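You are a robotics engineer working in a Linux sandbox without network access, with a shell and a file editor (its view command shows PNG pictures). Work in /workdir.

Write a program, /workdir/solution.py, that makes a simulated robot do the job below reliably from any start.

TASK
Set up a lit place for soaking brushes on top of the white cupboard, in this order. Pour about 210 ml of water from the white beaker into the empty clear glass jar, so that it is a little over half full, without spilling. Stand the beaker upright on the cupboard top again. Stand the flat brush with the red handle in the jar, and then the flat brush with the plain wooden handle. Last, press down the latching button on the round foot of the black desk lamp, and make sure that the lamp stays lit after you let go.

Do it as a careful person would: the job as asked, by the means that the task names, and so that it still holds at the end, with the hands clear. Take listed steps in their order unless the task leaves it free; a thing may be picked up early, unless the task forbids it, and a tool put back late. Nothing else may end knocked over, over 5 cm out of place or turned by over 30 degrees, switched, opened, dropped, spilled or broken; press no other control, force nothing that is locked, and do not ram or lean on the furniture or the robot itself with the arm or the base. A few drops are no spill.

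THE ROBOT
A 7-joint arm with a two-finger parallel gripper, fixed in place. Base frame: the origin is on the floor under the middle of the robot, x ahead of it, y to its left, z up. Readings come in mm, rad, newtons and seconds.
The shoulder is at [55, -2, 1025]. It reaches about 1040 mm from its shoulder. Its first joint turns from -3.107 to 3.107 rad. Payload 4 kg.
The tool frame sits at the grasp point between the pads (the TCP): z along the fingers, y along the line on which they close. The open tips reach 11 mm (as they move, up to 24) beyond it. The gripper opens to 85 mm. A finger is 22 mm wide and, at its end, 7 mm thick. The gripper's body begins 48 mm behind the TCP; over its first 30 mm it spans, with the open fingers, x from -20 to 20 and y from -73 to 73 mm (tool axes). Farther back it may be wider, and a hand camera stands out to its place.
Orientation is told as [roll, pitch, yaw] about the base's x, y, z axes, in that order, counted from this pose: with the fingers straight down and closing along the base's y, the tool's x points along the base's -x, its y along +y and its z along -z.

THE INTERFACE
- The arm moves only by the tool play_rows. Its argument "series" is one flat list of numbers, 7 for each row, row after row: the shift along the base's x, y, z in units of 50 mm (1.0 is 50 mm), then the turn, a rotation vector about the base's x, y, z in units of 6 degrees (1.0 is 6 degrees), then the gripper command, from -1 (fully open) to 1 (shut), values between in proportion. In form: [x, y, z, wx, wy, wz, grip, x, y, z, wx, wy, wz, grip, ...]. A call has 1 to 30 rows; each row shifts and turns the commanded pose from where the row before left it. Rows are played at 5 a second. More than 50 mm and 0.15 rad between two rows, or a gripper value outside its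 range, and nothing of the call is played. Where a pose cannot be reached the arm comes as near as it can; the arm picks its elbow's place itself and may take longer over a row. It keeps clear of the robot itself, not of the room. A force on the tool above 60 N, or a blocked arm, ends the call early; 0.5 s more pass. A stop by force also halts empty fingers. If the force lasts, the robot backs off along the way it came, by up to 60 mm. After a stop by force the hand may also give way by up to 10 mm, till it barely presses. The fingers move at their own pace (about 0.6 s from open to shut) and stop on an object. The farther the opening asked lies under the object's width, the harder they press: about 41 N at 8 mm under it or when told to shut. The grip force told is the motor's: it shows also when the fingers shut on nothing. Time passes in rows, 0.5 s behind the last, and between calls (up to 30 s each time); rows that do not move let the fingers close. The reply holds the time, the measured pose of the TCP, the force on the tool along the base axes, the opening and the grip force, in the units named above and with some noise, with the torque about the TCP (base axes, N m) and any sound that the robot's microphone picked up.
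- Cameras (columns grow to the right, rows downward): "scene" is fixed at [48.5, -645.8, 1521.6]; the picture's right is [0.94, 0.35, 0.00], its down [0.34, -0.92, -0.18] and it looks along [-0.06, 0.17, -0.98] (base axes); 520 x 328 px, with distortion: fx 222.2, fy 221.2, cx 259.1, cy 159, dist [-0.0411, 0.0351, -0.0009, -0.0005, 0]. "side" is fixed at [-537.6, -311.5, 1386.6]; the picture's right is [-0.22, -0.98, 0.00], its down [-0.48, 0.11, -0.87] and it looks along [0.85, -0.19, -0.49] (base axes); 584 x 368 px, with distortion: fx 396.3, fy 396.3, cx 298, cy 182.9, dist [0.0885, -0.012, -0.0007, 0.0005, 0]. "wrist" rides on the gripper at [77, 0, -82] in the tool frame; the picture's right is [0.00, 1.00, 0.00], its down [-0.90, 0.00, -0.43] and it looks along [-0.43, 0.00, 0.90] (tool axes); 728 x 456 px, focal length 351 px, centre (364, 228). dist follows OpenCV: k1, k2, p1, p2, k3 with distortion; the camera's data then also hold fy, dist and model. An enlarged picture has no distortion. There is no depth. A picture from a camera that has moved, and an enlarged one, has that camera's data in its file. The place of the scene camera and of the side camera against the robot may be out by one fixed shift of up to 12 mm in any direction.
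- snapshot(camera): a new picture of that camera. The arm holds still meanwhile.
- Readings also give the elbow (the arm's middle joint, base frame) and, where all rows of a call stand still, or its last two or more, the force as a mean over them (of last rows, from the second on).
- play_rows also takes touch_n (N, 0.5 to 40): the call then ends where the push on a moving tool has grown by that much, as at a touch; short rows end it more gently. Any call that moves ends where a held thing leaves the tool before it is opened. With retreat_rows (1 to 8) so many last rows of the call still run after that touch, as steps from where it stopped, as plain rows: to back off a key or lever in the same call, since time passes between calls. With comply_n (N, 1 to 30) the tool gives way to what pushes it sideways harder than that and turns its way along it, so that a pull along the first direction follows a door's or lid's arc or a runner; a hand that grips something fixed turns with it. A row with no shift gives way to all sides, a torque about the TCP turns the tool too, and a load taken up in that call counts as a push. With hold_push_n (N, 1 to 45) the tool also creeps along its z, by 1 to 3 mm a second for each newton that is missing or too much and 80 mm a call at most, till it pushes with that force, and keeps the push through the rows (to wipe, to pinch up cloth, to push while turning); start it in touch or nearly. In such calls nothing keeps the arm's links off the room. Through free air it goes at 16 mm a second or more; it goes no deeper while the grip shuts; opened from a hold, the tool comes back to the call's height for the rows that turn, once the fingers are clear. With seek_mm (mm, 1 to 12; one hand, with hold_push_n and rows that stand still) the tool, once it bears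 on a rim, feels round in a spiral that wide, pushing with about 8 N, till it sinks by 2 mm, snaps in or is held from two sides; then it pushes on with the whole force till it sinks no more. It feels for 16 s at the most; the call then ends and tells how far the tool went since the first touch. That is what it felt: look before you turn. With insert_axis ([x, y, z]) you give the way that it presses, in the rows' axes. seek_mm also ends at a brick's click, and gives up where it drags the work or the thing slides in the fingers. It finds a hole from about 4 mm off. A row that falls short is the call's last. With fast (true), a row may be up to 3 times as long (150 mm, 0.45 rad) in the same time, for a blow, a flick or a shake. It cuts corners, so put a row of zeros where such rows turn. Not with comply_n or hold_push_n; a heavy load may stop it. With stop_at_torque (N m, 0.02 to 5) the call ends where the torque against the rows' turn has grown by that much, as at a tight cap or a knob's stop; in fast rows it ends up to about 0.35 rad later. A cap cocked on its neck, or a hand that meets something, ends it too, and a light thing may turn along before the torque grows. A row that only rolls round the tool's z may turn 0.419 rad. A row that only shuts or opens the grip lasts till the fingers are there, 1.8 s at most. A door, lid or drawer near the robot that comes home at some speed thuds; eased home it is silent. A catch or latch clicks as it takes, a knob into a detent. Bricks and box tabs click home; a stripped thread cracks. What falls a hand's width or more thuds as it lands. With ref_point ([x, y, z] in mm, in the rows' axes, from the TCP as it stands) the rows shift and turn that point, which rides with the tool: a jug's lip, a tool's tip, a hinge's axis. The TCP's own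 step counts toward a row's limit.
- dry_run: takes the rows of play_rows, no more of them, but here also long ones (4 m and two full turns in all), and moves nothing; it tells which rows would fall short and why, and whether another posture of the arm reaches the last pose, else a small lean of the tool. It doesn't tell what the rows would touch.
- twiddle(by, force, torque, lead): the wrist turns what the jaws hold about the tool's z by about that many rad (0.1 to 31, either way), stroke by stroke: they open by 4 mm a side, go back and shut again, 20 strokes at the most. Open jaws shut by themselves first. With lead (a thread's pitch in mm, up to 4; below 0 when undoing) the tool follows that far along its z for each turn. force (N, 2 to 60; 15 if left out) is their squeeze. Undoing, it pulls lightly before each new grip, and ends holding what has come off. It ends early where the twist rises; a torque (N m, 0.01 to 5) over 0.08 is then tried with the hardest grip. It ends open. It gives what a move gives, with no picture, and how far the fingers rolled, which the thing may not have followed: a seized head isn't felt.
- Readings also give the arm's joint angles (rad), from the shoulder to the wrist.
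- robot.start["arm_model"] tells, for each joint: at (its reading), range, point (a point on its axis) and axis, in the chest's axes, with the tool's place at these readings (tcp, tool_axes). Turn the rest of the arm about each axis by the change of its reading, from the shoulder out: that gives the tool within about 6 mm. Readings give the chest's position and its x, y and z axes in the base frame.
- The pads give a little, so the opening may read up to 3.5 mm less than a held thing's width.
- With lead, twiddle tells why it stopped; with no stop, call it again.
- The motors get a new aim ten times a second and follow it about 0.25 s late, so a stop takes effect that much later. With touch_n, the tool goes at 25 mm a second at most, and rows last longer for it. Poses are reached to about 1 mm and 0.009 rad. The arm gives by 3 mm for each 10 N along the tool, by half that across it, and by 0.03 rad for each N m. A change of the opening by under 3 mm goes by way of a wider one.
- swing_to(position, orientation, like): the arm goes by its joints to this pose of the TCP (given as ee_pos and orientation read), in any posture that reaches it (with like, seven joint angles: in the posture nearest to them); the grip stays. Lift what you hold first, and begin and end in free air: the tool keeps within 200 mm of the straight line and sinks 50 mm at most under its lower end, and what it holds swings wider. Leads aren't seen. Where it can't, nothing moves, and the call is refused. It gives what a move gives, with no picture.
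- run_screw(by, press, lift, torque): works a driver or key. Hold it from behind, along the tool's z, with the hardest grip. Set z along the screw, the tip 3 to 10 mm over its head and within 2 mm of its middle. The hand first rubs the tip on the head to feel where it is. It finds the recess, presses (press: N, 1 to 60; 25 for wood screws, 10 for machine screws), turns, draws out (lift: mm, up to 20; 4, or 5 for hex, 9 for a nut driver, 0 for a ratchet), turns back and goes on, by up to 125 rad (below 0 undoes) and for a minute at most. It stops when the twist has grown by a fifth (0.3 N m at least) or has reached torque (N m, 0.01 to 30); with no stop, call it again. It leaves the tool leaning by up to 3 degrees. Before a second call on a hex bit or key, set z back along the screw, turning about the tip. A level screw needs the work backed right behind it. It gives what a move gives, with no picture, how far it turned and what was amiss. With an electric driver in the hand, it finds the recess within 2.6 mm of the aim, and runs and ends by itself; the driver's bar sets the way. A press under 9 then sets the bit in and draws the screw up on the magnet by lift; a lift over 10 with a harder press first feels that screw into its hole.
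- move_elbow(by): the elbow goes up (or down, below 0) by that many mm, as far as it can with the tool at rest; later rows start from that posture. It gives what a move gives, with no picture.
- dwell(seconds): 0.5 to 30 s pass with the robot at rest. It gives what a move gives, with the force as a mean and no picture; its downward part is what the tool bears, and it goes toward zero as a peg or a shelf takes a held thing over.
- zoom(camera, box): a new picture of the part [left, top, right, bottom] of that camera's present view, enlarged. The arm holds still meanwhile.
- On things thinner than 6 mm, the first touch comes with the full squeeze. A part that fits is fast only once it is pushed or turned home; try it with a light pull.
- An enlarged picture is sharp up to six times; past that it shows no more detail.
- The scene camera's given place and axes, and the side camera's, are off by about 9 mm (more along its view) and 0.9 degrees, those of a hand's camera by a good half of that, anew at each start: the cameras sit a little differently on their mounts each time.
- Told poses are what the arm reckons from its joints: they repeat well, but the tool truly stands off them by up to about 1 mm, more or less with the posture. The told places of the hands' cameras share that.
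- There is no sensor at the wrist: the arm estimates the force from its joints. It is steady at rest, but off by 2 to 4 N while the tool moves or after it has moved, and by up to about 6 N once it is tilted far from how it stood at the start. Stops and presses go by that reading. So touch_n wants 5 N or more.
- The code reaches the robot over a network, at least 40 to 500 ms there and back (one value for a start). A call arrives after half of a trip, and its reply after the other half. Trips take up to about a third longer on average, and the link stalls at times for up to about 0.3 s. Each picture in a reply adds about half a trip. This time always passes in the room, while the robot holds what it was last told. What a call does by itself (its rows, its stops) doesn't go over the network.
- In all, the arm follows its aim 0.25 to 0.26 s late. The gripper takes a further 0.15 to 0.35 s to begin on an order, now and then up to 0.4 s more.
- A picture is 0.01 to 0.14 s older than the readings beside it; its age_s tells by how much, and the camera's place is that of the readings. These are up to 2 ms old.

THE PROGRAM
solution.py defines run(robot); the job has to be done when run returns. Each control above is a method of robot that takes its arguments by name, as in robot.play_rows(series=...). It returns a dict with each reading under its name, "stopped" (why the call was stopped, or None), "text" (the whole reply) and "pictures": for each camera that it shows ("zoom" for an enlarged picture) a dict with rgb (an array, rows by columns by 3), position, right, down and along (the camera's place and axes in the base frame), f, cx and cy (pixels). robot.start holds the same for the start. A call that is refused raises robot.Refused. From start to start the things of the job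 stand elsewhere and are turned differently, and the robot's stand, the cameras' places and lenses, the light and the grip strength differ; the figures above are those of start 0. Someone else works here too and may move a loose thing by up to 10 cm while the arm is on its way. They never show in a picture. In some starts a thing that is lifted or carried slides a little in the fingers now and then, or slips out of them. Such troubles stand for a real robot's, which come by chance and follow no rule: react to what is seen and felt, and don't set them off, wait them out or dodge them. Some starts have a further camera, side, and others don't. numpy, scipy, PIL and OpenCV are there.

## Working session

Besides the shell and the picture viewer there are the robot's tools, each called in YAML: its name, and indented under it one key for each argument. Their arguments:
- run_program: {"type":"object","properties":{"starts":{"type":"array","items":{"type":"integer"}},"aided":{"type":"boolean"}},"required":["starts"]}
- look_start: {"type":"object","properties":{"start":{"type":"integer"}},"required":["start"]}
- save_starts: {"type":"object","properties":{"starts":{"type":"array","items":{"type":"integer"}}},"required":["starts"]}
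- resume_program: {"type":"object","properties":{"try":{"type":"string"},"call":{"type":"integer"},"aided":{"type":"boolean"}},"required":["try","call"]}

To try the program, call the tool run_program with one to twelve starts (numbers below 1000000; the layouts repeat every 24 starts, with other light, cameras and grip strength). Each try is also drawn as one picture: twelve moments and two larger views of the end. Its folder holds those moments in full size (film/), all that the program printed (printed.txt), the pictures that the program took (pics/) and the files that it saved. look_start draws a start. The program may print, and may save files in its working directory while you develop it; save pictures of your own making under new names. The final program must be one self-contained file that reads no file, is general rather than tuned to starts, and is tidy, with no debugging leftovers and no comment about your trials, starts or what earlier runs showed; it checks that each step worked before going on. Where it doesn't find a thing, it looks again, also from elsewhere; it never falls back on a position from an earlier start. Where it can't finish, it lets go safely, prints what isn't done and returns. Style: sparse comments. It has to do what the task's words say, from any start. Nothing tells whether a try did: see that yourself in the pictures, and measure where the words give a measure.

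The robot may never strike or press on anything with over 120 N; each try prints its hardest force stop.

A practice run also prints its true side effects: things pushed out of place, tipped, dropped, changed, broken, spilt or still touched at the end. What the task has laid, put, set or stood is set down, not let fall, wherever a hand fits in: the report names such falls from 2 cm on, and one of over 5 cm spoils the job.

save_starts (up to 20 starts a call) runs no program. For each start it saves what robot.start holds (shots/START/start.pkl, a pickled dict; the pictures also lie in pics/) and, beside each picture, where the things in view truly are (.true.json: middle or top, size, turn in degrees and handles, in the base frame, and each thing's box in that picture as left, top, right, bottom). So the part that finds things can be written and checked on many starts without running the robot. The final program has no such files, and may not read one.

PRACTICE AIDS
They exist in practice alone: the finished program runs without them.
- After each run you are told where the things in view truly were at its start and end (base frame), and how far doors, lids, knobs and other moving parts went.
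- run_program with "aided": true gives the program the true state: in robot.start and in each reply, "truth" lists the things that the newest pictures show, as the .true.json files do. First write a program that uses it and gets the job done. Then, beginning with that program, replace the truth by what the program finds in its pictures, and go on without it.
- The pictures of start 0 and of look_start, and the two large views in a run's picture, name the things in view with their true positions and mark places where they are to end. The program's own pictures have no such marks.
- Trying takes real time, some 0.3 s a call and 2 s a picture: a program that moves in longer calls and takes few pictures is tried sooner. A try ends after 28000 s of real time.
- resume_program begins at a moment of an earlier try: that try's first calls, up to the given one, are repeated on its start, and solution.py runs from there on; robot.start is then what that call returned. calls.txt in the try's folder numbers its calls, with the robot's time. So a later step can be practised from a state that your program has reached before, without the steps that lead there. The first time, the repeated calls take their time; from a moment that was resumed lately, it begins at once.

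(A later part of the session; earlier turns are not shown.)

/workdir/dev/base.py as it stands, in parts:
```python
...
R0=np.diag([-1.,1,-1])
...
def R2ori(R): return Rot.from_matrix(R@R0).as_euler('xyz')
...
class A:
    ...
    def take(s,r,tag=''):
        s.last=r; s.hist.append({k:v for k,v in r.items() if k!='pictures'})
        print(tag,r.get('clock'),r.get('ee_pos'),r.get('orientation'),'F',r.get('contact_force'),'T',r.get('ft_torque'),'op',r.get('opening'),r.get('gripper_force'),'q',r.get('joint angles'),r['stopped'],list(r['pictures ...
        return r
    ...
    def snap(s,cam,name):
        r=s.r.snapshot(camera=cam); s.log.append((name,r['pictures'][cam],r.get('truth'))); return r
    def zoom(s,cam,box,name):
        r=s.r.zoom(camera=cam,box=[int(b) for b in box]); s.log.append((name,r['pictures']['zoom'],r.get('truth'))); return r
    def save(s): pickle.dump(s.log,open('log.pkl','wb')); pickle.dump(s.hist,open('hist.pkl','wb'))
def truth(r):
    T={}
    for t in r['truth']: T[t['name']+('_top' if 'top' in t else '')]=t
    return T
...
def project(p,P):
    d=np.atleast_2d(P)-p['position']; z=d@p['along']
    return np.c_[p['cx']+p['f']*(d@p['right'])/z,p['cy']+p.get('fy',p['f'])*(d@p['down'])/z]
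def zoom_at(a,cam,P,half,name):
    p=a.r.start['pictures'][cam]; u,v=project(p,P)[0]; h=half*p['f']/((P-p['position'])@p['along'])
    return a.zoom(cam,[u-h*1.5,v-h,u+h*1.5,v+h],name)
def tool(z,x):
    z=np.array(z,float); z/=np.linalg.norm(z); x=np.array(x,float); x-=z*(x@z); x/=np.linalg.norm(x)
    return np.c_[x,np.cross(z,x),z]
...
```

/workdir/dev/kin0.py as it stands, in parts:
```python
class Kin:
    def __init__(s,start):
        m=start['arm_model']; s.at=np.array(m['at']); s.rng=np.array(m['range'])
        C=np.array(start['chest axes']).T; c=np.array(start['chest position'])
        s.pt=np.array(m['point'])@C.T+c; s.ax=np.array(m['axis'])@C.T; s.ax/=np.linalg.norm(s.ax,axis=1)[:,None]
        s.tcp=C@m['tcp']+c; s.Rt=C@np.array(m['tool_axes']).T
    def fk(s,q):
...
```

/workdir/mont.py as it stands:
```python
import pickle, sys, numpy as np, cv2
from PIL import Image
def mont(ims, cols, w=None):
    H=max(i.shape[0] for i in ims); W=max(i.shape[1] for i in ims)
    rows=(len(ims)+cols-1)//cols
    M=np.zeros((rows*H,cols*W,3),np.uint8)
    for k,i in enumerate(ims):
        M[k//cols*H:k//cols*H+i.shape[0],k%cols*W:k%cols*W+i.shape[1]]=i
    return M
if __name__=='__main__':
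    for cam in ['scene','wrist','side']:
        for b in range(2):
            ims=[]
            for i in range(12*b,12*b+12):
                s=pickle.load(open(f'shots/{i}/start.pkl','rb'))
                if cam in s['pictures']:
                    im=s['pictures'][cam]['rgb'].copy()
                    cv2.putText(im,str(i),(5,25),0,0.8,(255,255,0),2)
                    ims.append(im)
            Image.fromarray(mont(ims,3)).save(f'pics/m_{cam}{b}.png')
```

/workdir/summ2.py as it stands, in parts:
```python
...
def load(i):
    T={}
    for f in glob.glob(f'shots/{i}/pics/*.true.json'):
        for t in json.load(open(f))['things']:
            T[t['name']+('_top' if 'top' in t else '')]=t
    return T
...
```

View /workdir/pics/a.png

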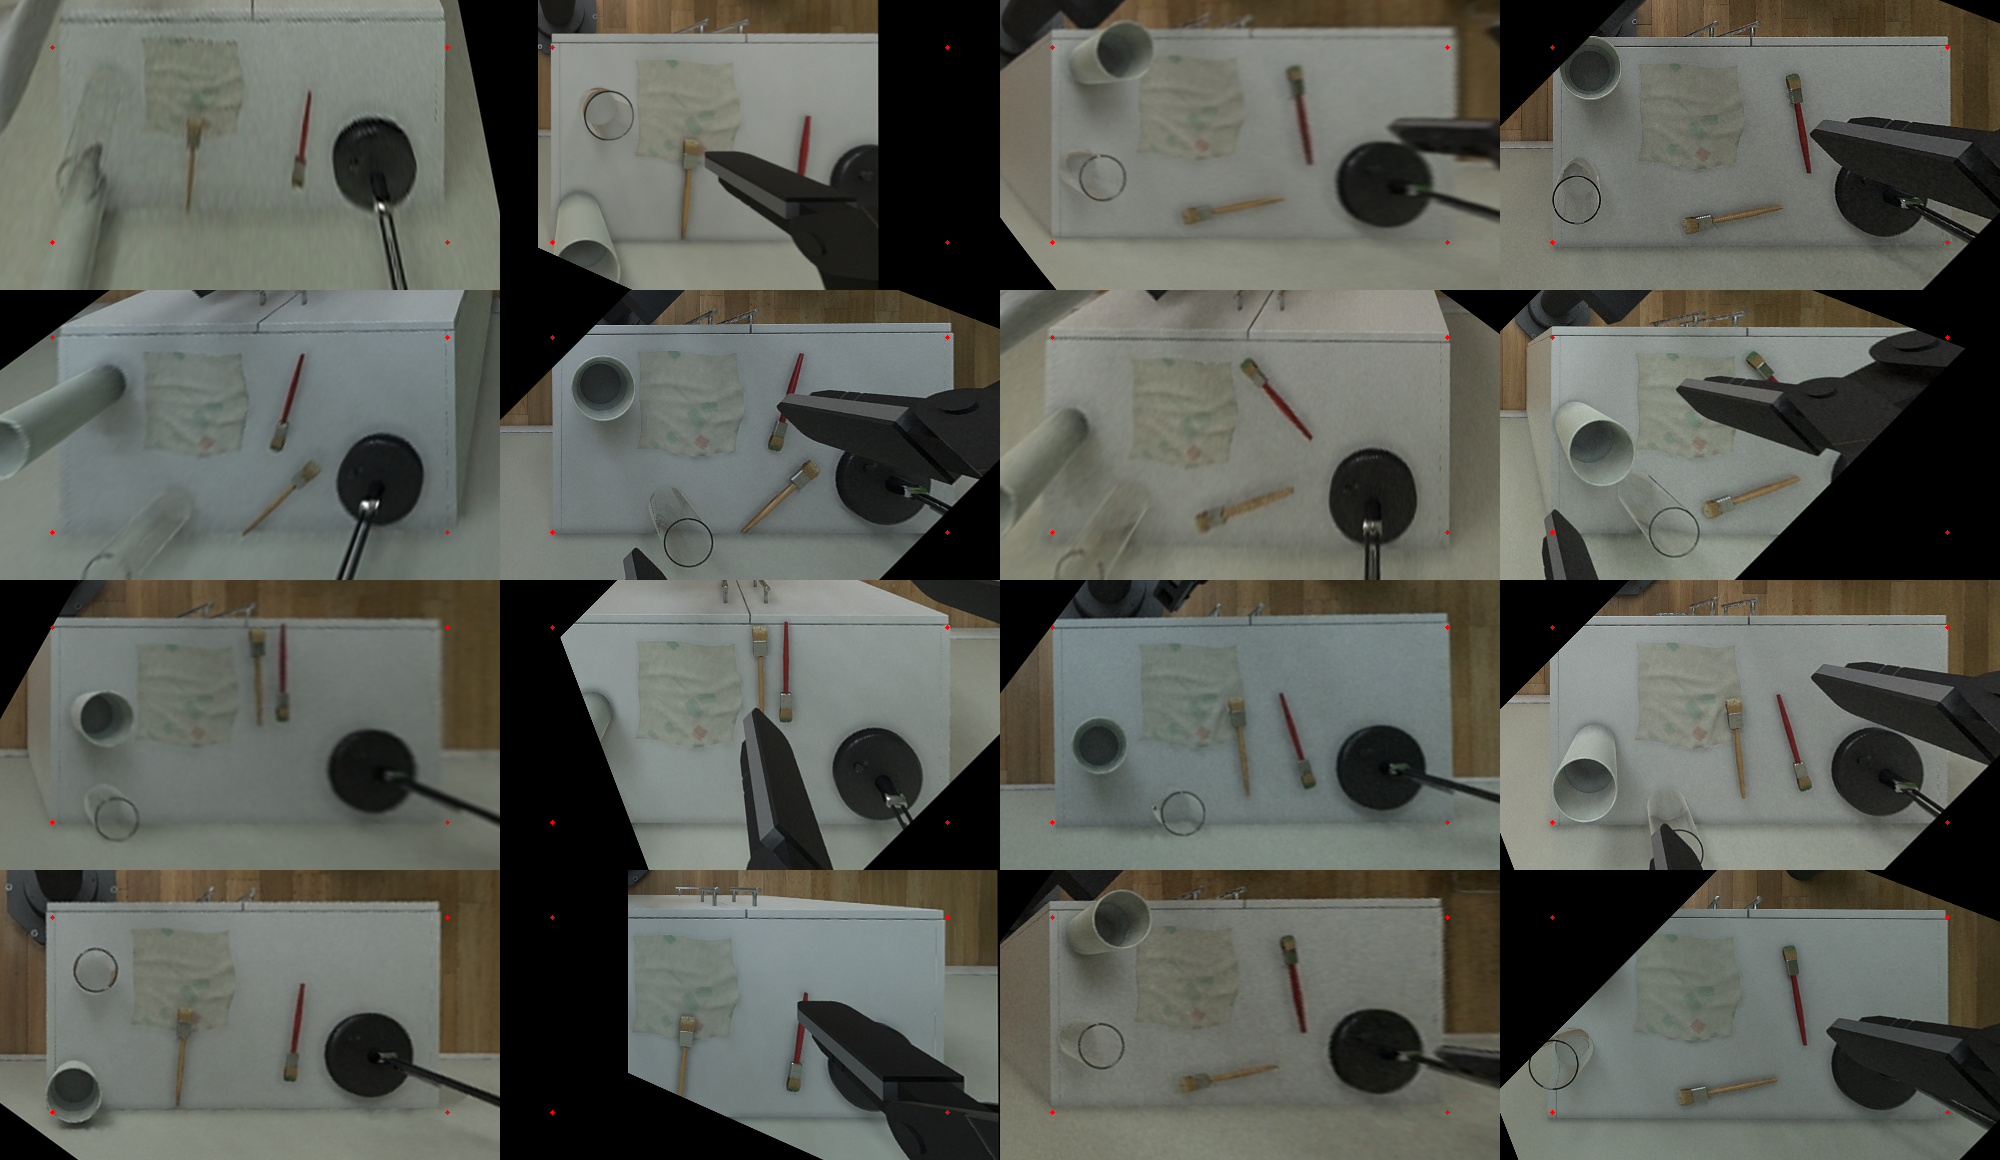

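```bash
cd /workdir; df -h . | tail -1; cat > dev/s1_kin.py <<'E'
import itertools

import cv2
import numpy as np
from scipy import ndimage
from scipy.optimize import least_squares
from scipy.spatial.transform import Rotation

UP = np.array([0.0, 0.0, 1.0])
HAND_DOWN = np.diag([-1.0, 1.0, -1.0])


class Failed(Exception):
    pass


# ---------------------------------------------------------------- geometry

def unit(v):
    v = np.asarray(v, float)
    return v / np.maximum(np.linalg.norm(v, axis=-1, keepdims=True), 1e-9)


def norm(v):
    return np.linalg.norm(v, axis=-1)


def level(v):
    return np.asarray(v, float) * [1, 1, 0]


def at_height(p, z):
    return np.array([p[0], p[1], z], float)


def heading(degrees):
    a = np.radians(degrees)
    return np.stack([np.cos(a), np.sin(a), 0 * a], -1)


def turn(vector):
    return Rotation.from_rotvec(vector).as_matrix()


def turn_about(axis, degrees):
    return turn(np.radians(degrees) * np.asarray(axis, float))


def turn_between(R0, R1):
    return Rotation.from_matrix(R1 @ np.swapaxes(R0, -1, -2)).as_rotvec()


def frame(z, x):
    z = unit(z)
    x = unit(x - z * (x @ z))
    return np.stack([x, np.cross(z, x), z], 1)


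def segment_distance(points, a, b):
    t = np.clip((points - a) @ (b - a) / max((b - a) @ (b - a), 1e-9), 0, 1)
    return norm(points - a - t[..., None] * (b - a))


def cylinder_distance(points, centre, radius, top):
    out = norm(points[..., :2] - centre[:2]) - radius
    over = points[..., 2] - top
    return np.hypot(np.maximum(out, 0), np.maximum(over, 0)) + np.minimum(np.maximum(out, over), 0)


def between(a, b, n):
    """n poses on the straight way from pose a (left out) to pose b; works on batches too."""
    w = turn_between(a[1], b[1])
    return [(a[0] + (b[0] - a[0]) * k / n, turn(w * k / n) @ a[1]) for k in range(1, n + 1)]


def steps(a, b, mm, rad):
    return max(1, int(np.ceil(max(np.max(norm(b[0] - a[0])) / mm, np.max(norm(turn_between(a[1], b[1]))) / rad))))


def subdivide(poses, mm, rad):
    return [pose for a, b in zip(poses, poses[1:]) for pose in between(a, b, steps(a, b, mm, rad))]


def stack_poses(poses):
    return np.array([p for p, _ in poses]), np.array([R for _, R in poses])


class Kinematics:
    """The arm's model; every method works on a batch of postures."""

    def __init__(self, start):
        model = start["arm_model"]
        chest, origin = np.array(start["chest axes"]).T, np.array(start["chest position"])
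        self.zero = np.array(model["at"])
        self.low, self.high = np.array(model["range"]).T
        self.points = np.array(model["point"]) @ chest.T + origin
        self.axes = unit(np.array(model["axis"]) @ chest.T)
        self.tcp = chest @ model["tcp"] + origin
        self.tool = Rotation.from_matrix(chest @ np.array(model["tool_axes"]).T).as_matrix()
        self.skew = np.array([np.cross(np.eye(3), a) for a in self.axes])
        self.shoulder = self.points[1]
        self.upper, self.fore = norm(self.points[[3, 5]] - self.points[[1, 3]])
        self.hand = norm(self.tcp - self.points[5])

    def forward(self, q):
        d = (q - self.zero)[..., None, None]
        turns = np.eye(3) + np.sin(d) * self.skew + (1 - np.cos(d)) * (self.skew @ self.skew)
        R, t = np.broadcast_to(np.eye(3), (len(q), 3, 3)), np.zeros((len(q), 3))
        joints, axes = [], []
        for i in range(7):
            joints.append(R @ self.points[i] + t)
            axes.append(R @ self.axes[i])
            R = R @ turns[:, i]
            t = joints[-1] - R @ self.points[i]
        return R @ self.tcp + t, R @ self.tool, np.stack(joints, 1), np.stack(axes, 1)

    def towards(self, q, p, R, rounds, free=1.0):
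        """Least-motion steps to a pose, as the robot's own controller takes them."""
        for k in range(rounds + 1):
            now_p, now_R, joints, axes = self.forward(q)
            error = np.concatenate([(p - now_p) / 1000, turn_between(now_R, R)], 1)
            if k == rounds:
                return q, np.maximum(norm(error[:, :3]) * 1000, norm(error[:, 3:]) * 200)
            Jt = np.concatenate([np.cross(axes, now_p[:, None] - joints) / 1000, axes], 2) * np.reshape(free, (-1, 1))
            dq = (Jt @ np.linalg.solve(Jt.swapaxes(1, 2) @ Jt + 2e-5 * np.eye(6), error[..., None]))[..., 0]
            q = q + dq * np.minimum(1, 0.4 / np.maximum(np.abs(dq).max(1, keepdims=True), 1e-9))

    def postures(self, p, R, swivel, flip):
        """Joint angles for poses, with the third joint at swivel and the wrist flipped or not."""
        wrist = p - R[:, :, 2] * self.hand
        d = wrist - self.shoulder
        reach = np.clip(norm(d), 150, self.upper + self.fore - 5)
        bend = np.arccos((reach ** 2 - self.upper ** 2 - self.fore ** 2) / (2 * self.upper * self.fore))
        along, across = self.upper + self.fore * np.cos(bend), self.fore * np.sin(bend)
        ahead, aside = across * np.cos(swivel), across * np.sin(swivel)
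        rise = np.clip(d[:, 2] * reach / norm(d) / np.hypot(along, ahead), -1, 1)
        pitch = np.arccos(rise) - np.arctan2(ahead, along)
        yaw = np.arctan2(d[:, 1], d[:, 0]) + np.arctan2(aside, along * np.sin(pitch) + ahead * np.cos(pitch))
        q = np.stack([yaw, pitch, swivel + 0 * yaw, bend, 0 * yaw, 0 * yaw, 0 * yaw], 1)
        _, straight, _, axes = self.forward(q)
        basis = np.stack([np.cross(axes[:, 5], axes[:, 4]), axes[:, 5], axes[:, 4]], 2)
        M = basis.swapaxes(1, 2) @ R @ straight.swapaxes(1, 2) @ basis
        sign = np.where(flip, -1.0, 1.0)
        q[:, 4] = np.arctan2(sign * M[:, 1, 2], sign * M[:, 0, 2])
        q[:, 5] = sign * np.arccos(np.clip(M[:, 2, 2], -1, 1))
        q[:, 6] = np.arctan2(sign * M[:, 2, 1], -sign * M[:, 2, 0]) * np.sign((axes[:, 4] * axes[:, 6]).sum(1))
        q, miss = self.towards(q, p, R, 6, np.arange(7) != 2)
        return (q + np.pi) % (2 * np.pi) - np.pi, miss

    def slack(self, q):
        return np.minimum(q - self.low, self.high - q).min(-1)
E
cat > dev/t_ik.py <<'E'
exec(open('dev/s1_kin.py').read()); import pickle,time
np.set_printoptions(precision=2,suppress=True,linewidth=200)
s=pickle.load(open('shots/16/start.pkl','rb')); K=Kinematics(s)
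print(K.upper,K.fore,K.hand,K.low,K.high)
rng=np.random.default_rng(0)
q=rng.uniform([-2,0.1,-1.2,.4,-2.5,-1.9,-2.8],[1,1.3,1.2,2.4,2.5,1.9,2.8],(1000,7))
p,R,_,_=K.forward(q); t=time.time()
q2,m=K.postures(p,R,q[:,2],q[:,5]<0); print(time.time()-t,(m<1).mean(),(np.abs(q2-q).max(1)<.05).mean())
E
python3 dev/t_ik.py
cat > dev/p5.py <<'E'
import io,contextlib
def run(robot):
    with open('out.txt','w') as f, contextlib.redirect_stdout(f): go(robot)
def go(robot):
    a=A(robot); T=truth(robot.start); K=Kinematics(robot.start)
    c=T['supply cupboard top_top']; U=heading(c['yaw']-180.); V=np.cross(Z,U); C=np.array(c['top'])
    W=lambda u,v,z: C+U*u+V*v+Z*(z-800)
    def swing(p,R,sw=0.,tag='swing'):
        best=None
        for fl in (False,True):
            q,m=K.postures(p[None],R[None],sw,fl)
            if best is None or abs(q[0,4])<abs(best[4]): best=q[0]
        print('want',best.round(2),m)
        try: r=a.take(robot.swing_to(position=list(p),orientation=list(R2ori(R)),like=list(best)),tag)
        except robot.Refused as e: print('REF',e); return
        a.p,a.R=p,R; print(r['text'].splitlines()[-1])
    def look(t,view,dist,x,off=14):
        Rc=frame(view,x); R=Rc@turn_about(Y,25.4-off)
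        return t-unit(view)*dist-R@[77,0,-82],R
    swing(W(-150,100,1100),tool(-Z*.9-V*.42,Z))
    a.snap('wrist','s1'); a.snap('side','side')
    a.go(W(-100,0,1000),tool(-Z,U),g=.3); zoom_at(a,'side',W(-100,0,1120),160,'h1')
    a.go(R=tool(-Z,-V)); zoom_at(a,'side',W(-100,0,1120),160,'h2')
    zoom_at(a,'side',W(250,0,1030),260,'lamp_side'); zoom_at(a,'scene',W(250,0,1030),260,'lamp_scene')
    a.go(g=-1.)
    sw=W(203,-60,825)
    for k,(view,x) in enumerate([(-Z+U*.3-V*.2,U-V),(-Z+U*.8-V*.3,U-V*.4)]):
        swing(*look(sw,view,200,x),sw=.3*k); r=a.snap('wrist',f'b{k}')
        u,v=project(r['pictures']['wrist'],sw)[0]; a.zoom('wrist',[u-160,v-100,u+160,v+100],f'bz{k}')
    swing(W(-150,100,1100),tool(-Z*.9-V*.42,Z))
    swing(W(-150,-20,1150),tool(Z*.3-V-U*.3,Z)); 
    a.go(R=tool(Z*1.5-V-U*.3,Z),p=W(-250,80,1250)); a.snap('wrist','up')
    a.save()
E
cat dev/s1_kin.py dev/base.py dev/p5.py > solution.py
```

```text
/dev/vda        252G  1.8G   80G   3% /
420.79510453426144 314.48003116255245 309.50012924068386 [-3.05 -2.2  -3.05  0.03 -3.05 -2.04 -3.05] [3.05 2.2  3.05 2.53 3.05 2.04 3.05]
0.033875465393066406 1.0 0.992
```

run_program:
  starts: [8,16]
  aided: true

```text
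start 8: the program crashed; ended at 10 s after 8 calls; force stops 0; side effects: none; picture: runs/010_start8/film.png
truly, at the start (base frame, mm): white beaker middle [62.0, -482.0, 860.0], turned 166.0 degrees; water jar middle [209.0, -627.0, 847.0], turned -168.0 degrees; supply cupboard top top [400.0, -498.0, 800.0], turned 180.0 degrees; red flat brush middle [466.0, -481.0, 805.0], turned -71.0 degrees; water jar top [209.0, -627.0, 805.0], turned -168.0 degrees; wooden paste brush middle [349.0, -590.0, 805.0], turned -80.0 degrees; desk lamp switch middle [603.0, -558.0, 822.0], slid to -0.0 (shut 0.0, open 2.0); paint rag middle [275.0, -434.0, 801.0], its own corners [[171.0, -332.0, 801.0], [170.0, -527.0, 801.0], [367.0, -529.0, 801.0], [368.0, -335.0, 802.0]], 100% lying open
truly, at the end (base frame, mm): white beaker middle [62.0, -482.0, 860.0], turned 166.0 degrees; water jar middle [209.0, -627.0, 847.0], turned -168.0 degrees; supply cupboard top top [400.0, -498.0, 800.0], turned 180.0 degrees; red flat brush middle [466.0, -481.0, 805.0], turned -71.0 degrees; water jar top [209.0, -627.0, 805.0], turned -168.0 degrees; wooden paste brush middle [349.0, -590.0, 805.0], turned -80.0 degrees; desk lamp switch middle [603.0, -558.0, 822.0], slid to -0.0 (shut 0.0, open 2.0); paint rag middle [275.0, -434.0, 801.0], its own corners [[171.0, -332.0, 801.0], [170.0, -527.0, 801.0], [367.0, -529.0, 801.0], [368.0, -335.0, 802.0]], 100% lying open; desk lamp middle [650.0, -486.0, 1028.0], turned 180.0 degrees
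truly, parts that move: desk lamp switch slides from 0 (shut) to 2 (open) mm: -0 at the start, -0 to -0 on the way, -0 at the end
Traceback (most recent call last):
  File "solution.py", line 211, in run
    with open('out.txt','w') as f, contextlib.redirect_stdout(f): go(robot)
                                                                  ~~^^^^^^^
  File "solution.py", line 232, in go
    zoom_at(a,'side',W(250,0,1030),260,'lamp_side'); zoom_at(a,'scene',W(250,0,1030),260,'lamp_scene')
    ~~~~~~~^^^^^^^^^^^^^^^^^^^^^^^^^^^^^^^^^^^^^^^^
  File "solution.py", line 199, in zoom_at
    return a.zoom(cam,[u-h*1.5,v-h,u+h*1.5,v+h],name)
           ~~~~~~^^^^^^^^^^^^^^^^^^^^^^^^^^^^^^^^^^^^
  File "solution.py", line 186, in zoom
    r=s.r.zoom(camera=cam,box=[int(b) for b in box]); s.log.append((name,r['pictures']['zoom'],r.get('truth'))); return r
Refused: -74 is not a number from 0 to 584

start 16: the program ran to its end; ended at 39 s after 20 calls; force stops 0; side effects: none; picture: runs/010_start16/film.png
truly, at the start (base frame, mm): white beaker middle [258.0, -269.0, 860.0], turned -3.0 degrees; water jar middle [407.0, -479.0, 847.0], turned 123.0 degrees; supply cupboard top top [564.0, -140.0, 800.0], turned -135.0 degrees; red flat brush middle [588.0, -54.0, 805.0], turned 116.0 degrees; water jar top [407.0, -479.0, 805.0], turned 123.0 degrees; wooden paste brush middle [553.0, -350.0, 805.0], turned -168.0 degrees; desk lamp switch middle [750.0, -39.0, 822.0], slid to -0.0 (shut 0.0, open 2.0); paint rag middle [431.0, -183.0, 801.0], its own corners [[285.0, -185.0, 801.0], [422.0, -323.0, 801.0], [563.0, -186.0, 802.0], [427.0, -47.0, 802.0]], 100% lying open
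truly, at the end (base frame, mm): white beaker middle [258.0, -269.0, 860.0], turned -3.0 degrees; water jar middle [407.0, -479.0, 847.0], turned 123.0 degrees; supply cupboard top top [564.0, -140.0, 800.0], turned -135.0 degrees; red flat brush middle [588.0, -54.0, 805.0], turned 116.0 degrees; water jar top [407.0, -479.0, 805.0], turned 123.0 degrees; wooden paste brush middle [553.0, -350.0, 805.0], turned -168.0 degrees; desk lamp switch middle [750.0, -39.0, 822.0], slid to -0.0 (shut 0.0, open 2.0); paint rag middle [431.0, -183.0, 801.0], its own corners [[285.0, -185.0, 801.0], [422.0, -323.0, 801.0], [563.0, -186.0, 802.0], [427.0, -47.0, 802.0]], 100% lying open
truly, parts that move: desk lamp switch slides from 0 (shut) to 2 (open) mm: -0 at the start, -0 to -0 on the way, -0 at the end; left supply cupboard door turns from 0 (shut) to 108 (open) degrees: 0 at the start, 0 to 0 on the way, 0 at the end
```

```bash
cd /workdir; cut -c1-250 runs/010_start16/out.txt; cut -c1-250 runs/010_start8/out.txt | head -3; ls runs/010_start8/pics; python3 - <<'E'
import pickle, numpy as np, cv2, json
from PIL import Image
from mont import mont
L={n:p for n,p,_ in pickle.load(open('runs/010_start16/log.pkl','rb'))}
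ims=[np.array(Image.open(f'runs/010_start8/pics/{k}_zoom.png').convert('RGB')) for k in ('005','007')]
ims+=[L['lamp_side']['rgb']]
ims+=[(255*(L[n]['rgb']/255.)**.6).astype(np.uint8) for n in ('bz0','bz1')]+[L['up']['rgb']]
Image.fromarray(mont(ims,3)).save('pics/a.png')
E
```

```text
want [-0.34 -0.14  0.    1.91  0.22  0.99 -0.52] [4.721769e-13]
swing 9.7 [387.4, -175.8, 1100.4] [0.002, 0.44, 2.36] F [-0.5, 1.1, 0.5] T [-0.11, 0.05, 0.01] op 85.1 0.0 q [-0.284, -0.145, 0.049, 1.911, 0.234, 0.988, -0.538] None []
chest axes: [[1.0, 0.0, 0.0], [0.0, 1.0, 0.0], [0.0, 0.0, 1.0]]
go 13.2 [494.2, -210.4, 1000.3] [-0.003, -0.002, -2.353] F [-0.8, 0.1, -0.4] T [-0.02, -0.09, -0.04] op 30.0 0.1 q [-0.447, 0.45, 0.01, 1.422, -0.005, 1.272, 1.248] None []
go 16.7 [494.1, -209.9, 1001.0] [-0.003, 0.0, 2.356] F [-0.3, -0.3, -0.3] T [0.01, -0.02, 0.04] op 30.0 0.1 q [-0.229, 0.454, 0.351, 1.436, -0.161, 1.278, -0.19] None []
go 18.4 [494.1, -210.1, 1001.1] [-0.003, 0.0, 2.36] F [0.0, -0.3, 0.4] T [-0.01, -0.02, 0.02] op 85.1 0.1 q [-0.23, 0.454, 0.351, 1.436, -0.161, 1.279, -0.188] None []
want [-0.15  0.54  0.    1.79 -0.45  0.31  0.52] [2.54211497e-13]
swing 21.9 [659.4, -44.0, 903.1] [-0.082, 0.538, 3.102] F [-1.3, 0.0, 0.0] T [0.02, 0.03, -0.09] op 85.1 0.0 q [-0.147, 0.543, -0.002, 1.789, -0.449, 0.312, 0.52] None []
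chest axes: [[1.0, 0.0, 0.0], [0.0, 1.0, 0.0], [0.0, 0.0, 1.0]]
want [-0.26  0.73  0.3   2.    1.26 -0.87 -0.64] [6.47023196e-13]
swing 27.8 [646.3, -84.0, 865.9] [-0.025, 0.909, -2.758] F [-0.6, -1.0, 1.8] T [0.15, 0.27, 0.08] op 85.1 0.1 q [-0.272, 0.726, 0.281, 2.007, 1.246, -0.866, -0.62] None []
chest axes: [[1.0, 0.0, 0.0], [0.0, 1.0, 0.0], [0.0, 0.0, 1.0]]
want [-0.34 -0.14  0.    1.91  0.22  0.99 -0.52] [4.721769e-13]
swing 34.1 [387.0, -174.8, 1100.3] [0.003, 0.44, 2.358] F [-1.3, -1.2, -0.6] T [0.2, -0.11, 0.14] op 85.1 0.0 q [-0.276, -0.145, 0.052, 1.911, 0.239, 0.99, -0.548] None []
chest axes: [[1.0, 0.0, 0.0], [0.0, 1.0, 0.0], [0.0, 0.0, 1.0]]
want [ 0.    0.58  0.    2.43 -1.05 -1.79  0.11] [4.88985578e-13]
REF it found no way there; nothing moved
go 39.3 [362.9, -213.3, 1168.3] [0.428, 1.358, 2.648] F [-4.0, 3.4, 0.1] T [-0.12, 0.07, -0.13] op 85.1 0.1 q [-1.436, -0.702, -0.773, 2.529, -0.166, -0.183, -0.232] None []
SHORT [ 330.65476221 -260.2081528  1250.        ] clock: 39.3
ee_pos: [362.9, -213.3, 1168.3]
orientation: [0.428, 1.358, 2.648]
contact_force: [-4.0, 3.4, 0.1]
ft_torque: [-0.12, 0.07, -0.13]
opening: 85.1
gripper_force: 0.1
joint angles: [-1.436, -0.702, -0.773, 2.529, -0.166, -0.183, -0.232]
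elbow: [16.1, 271.1, 1343.0]
out of reach, approached as far as the arm can: row 9 (row 9: joint 4 at its end (1 is at the shoulder); short by 8.0 mm and 0.105 rad)
joints allow a turn about the tool's z of: [1.222, -4.887]
chest position: [-0.1, 0.0, 1024.9]
chest axes: [[1.0, 0.0, 0.0], [0.0, 1.0, 0.0], [0.0, 0.0, 1.0]]
want [-0.96  0.05  0.    1.73  0.29  1.02 -0.72] [4.85670384e-13]
swing 2.9 [250.2, -397.5, 1100.4] [0.0, 0.441, 1.571] F [-1.9, 1.0, -0.2] T [-0.23, -0.33, 0.02] op 85.2 0.0 q [-1.049, 0.049, -0.101, 1.73, 0.302, 1.018, -0.737] None []
chest axes: [[1.0, 0.0, 0.0], [0.0, 1.0, 0.0], [0.0, 0.0, 1.0]]
000_scene.json
000_scene.png
000_side.json
000_side.png
000_wrist.json
000_wrist.png
002_wrist.json
002_wrist.png
003_side.json
003_side.png
006_zoom.json
006_zoom.png
008_zoom.json
008_zoom.pngTraceback (most recent call last):
  File "<stdin>", line 5, in <module>
    fp = builtins.open(filename, "rb")
FileNotFoundError: [Errno 2] No such file or directory: 'runs/010_start8/pics/005_zoom.png'
```

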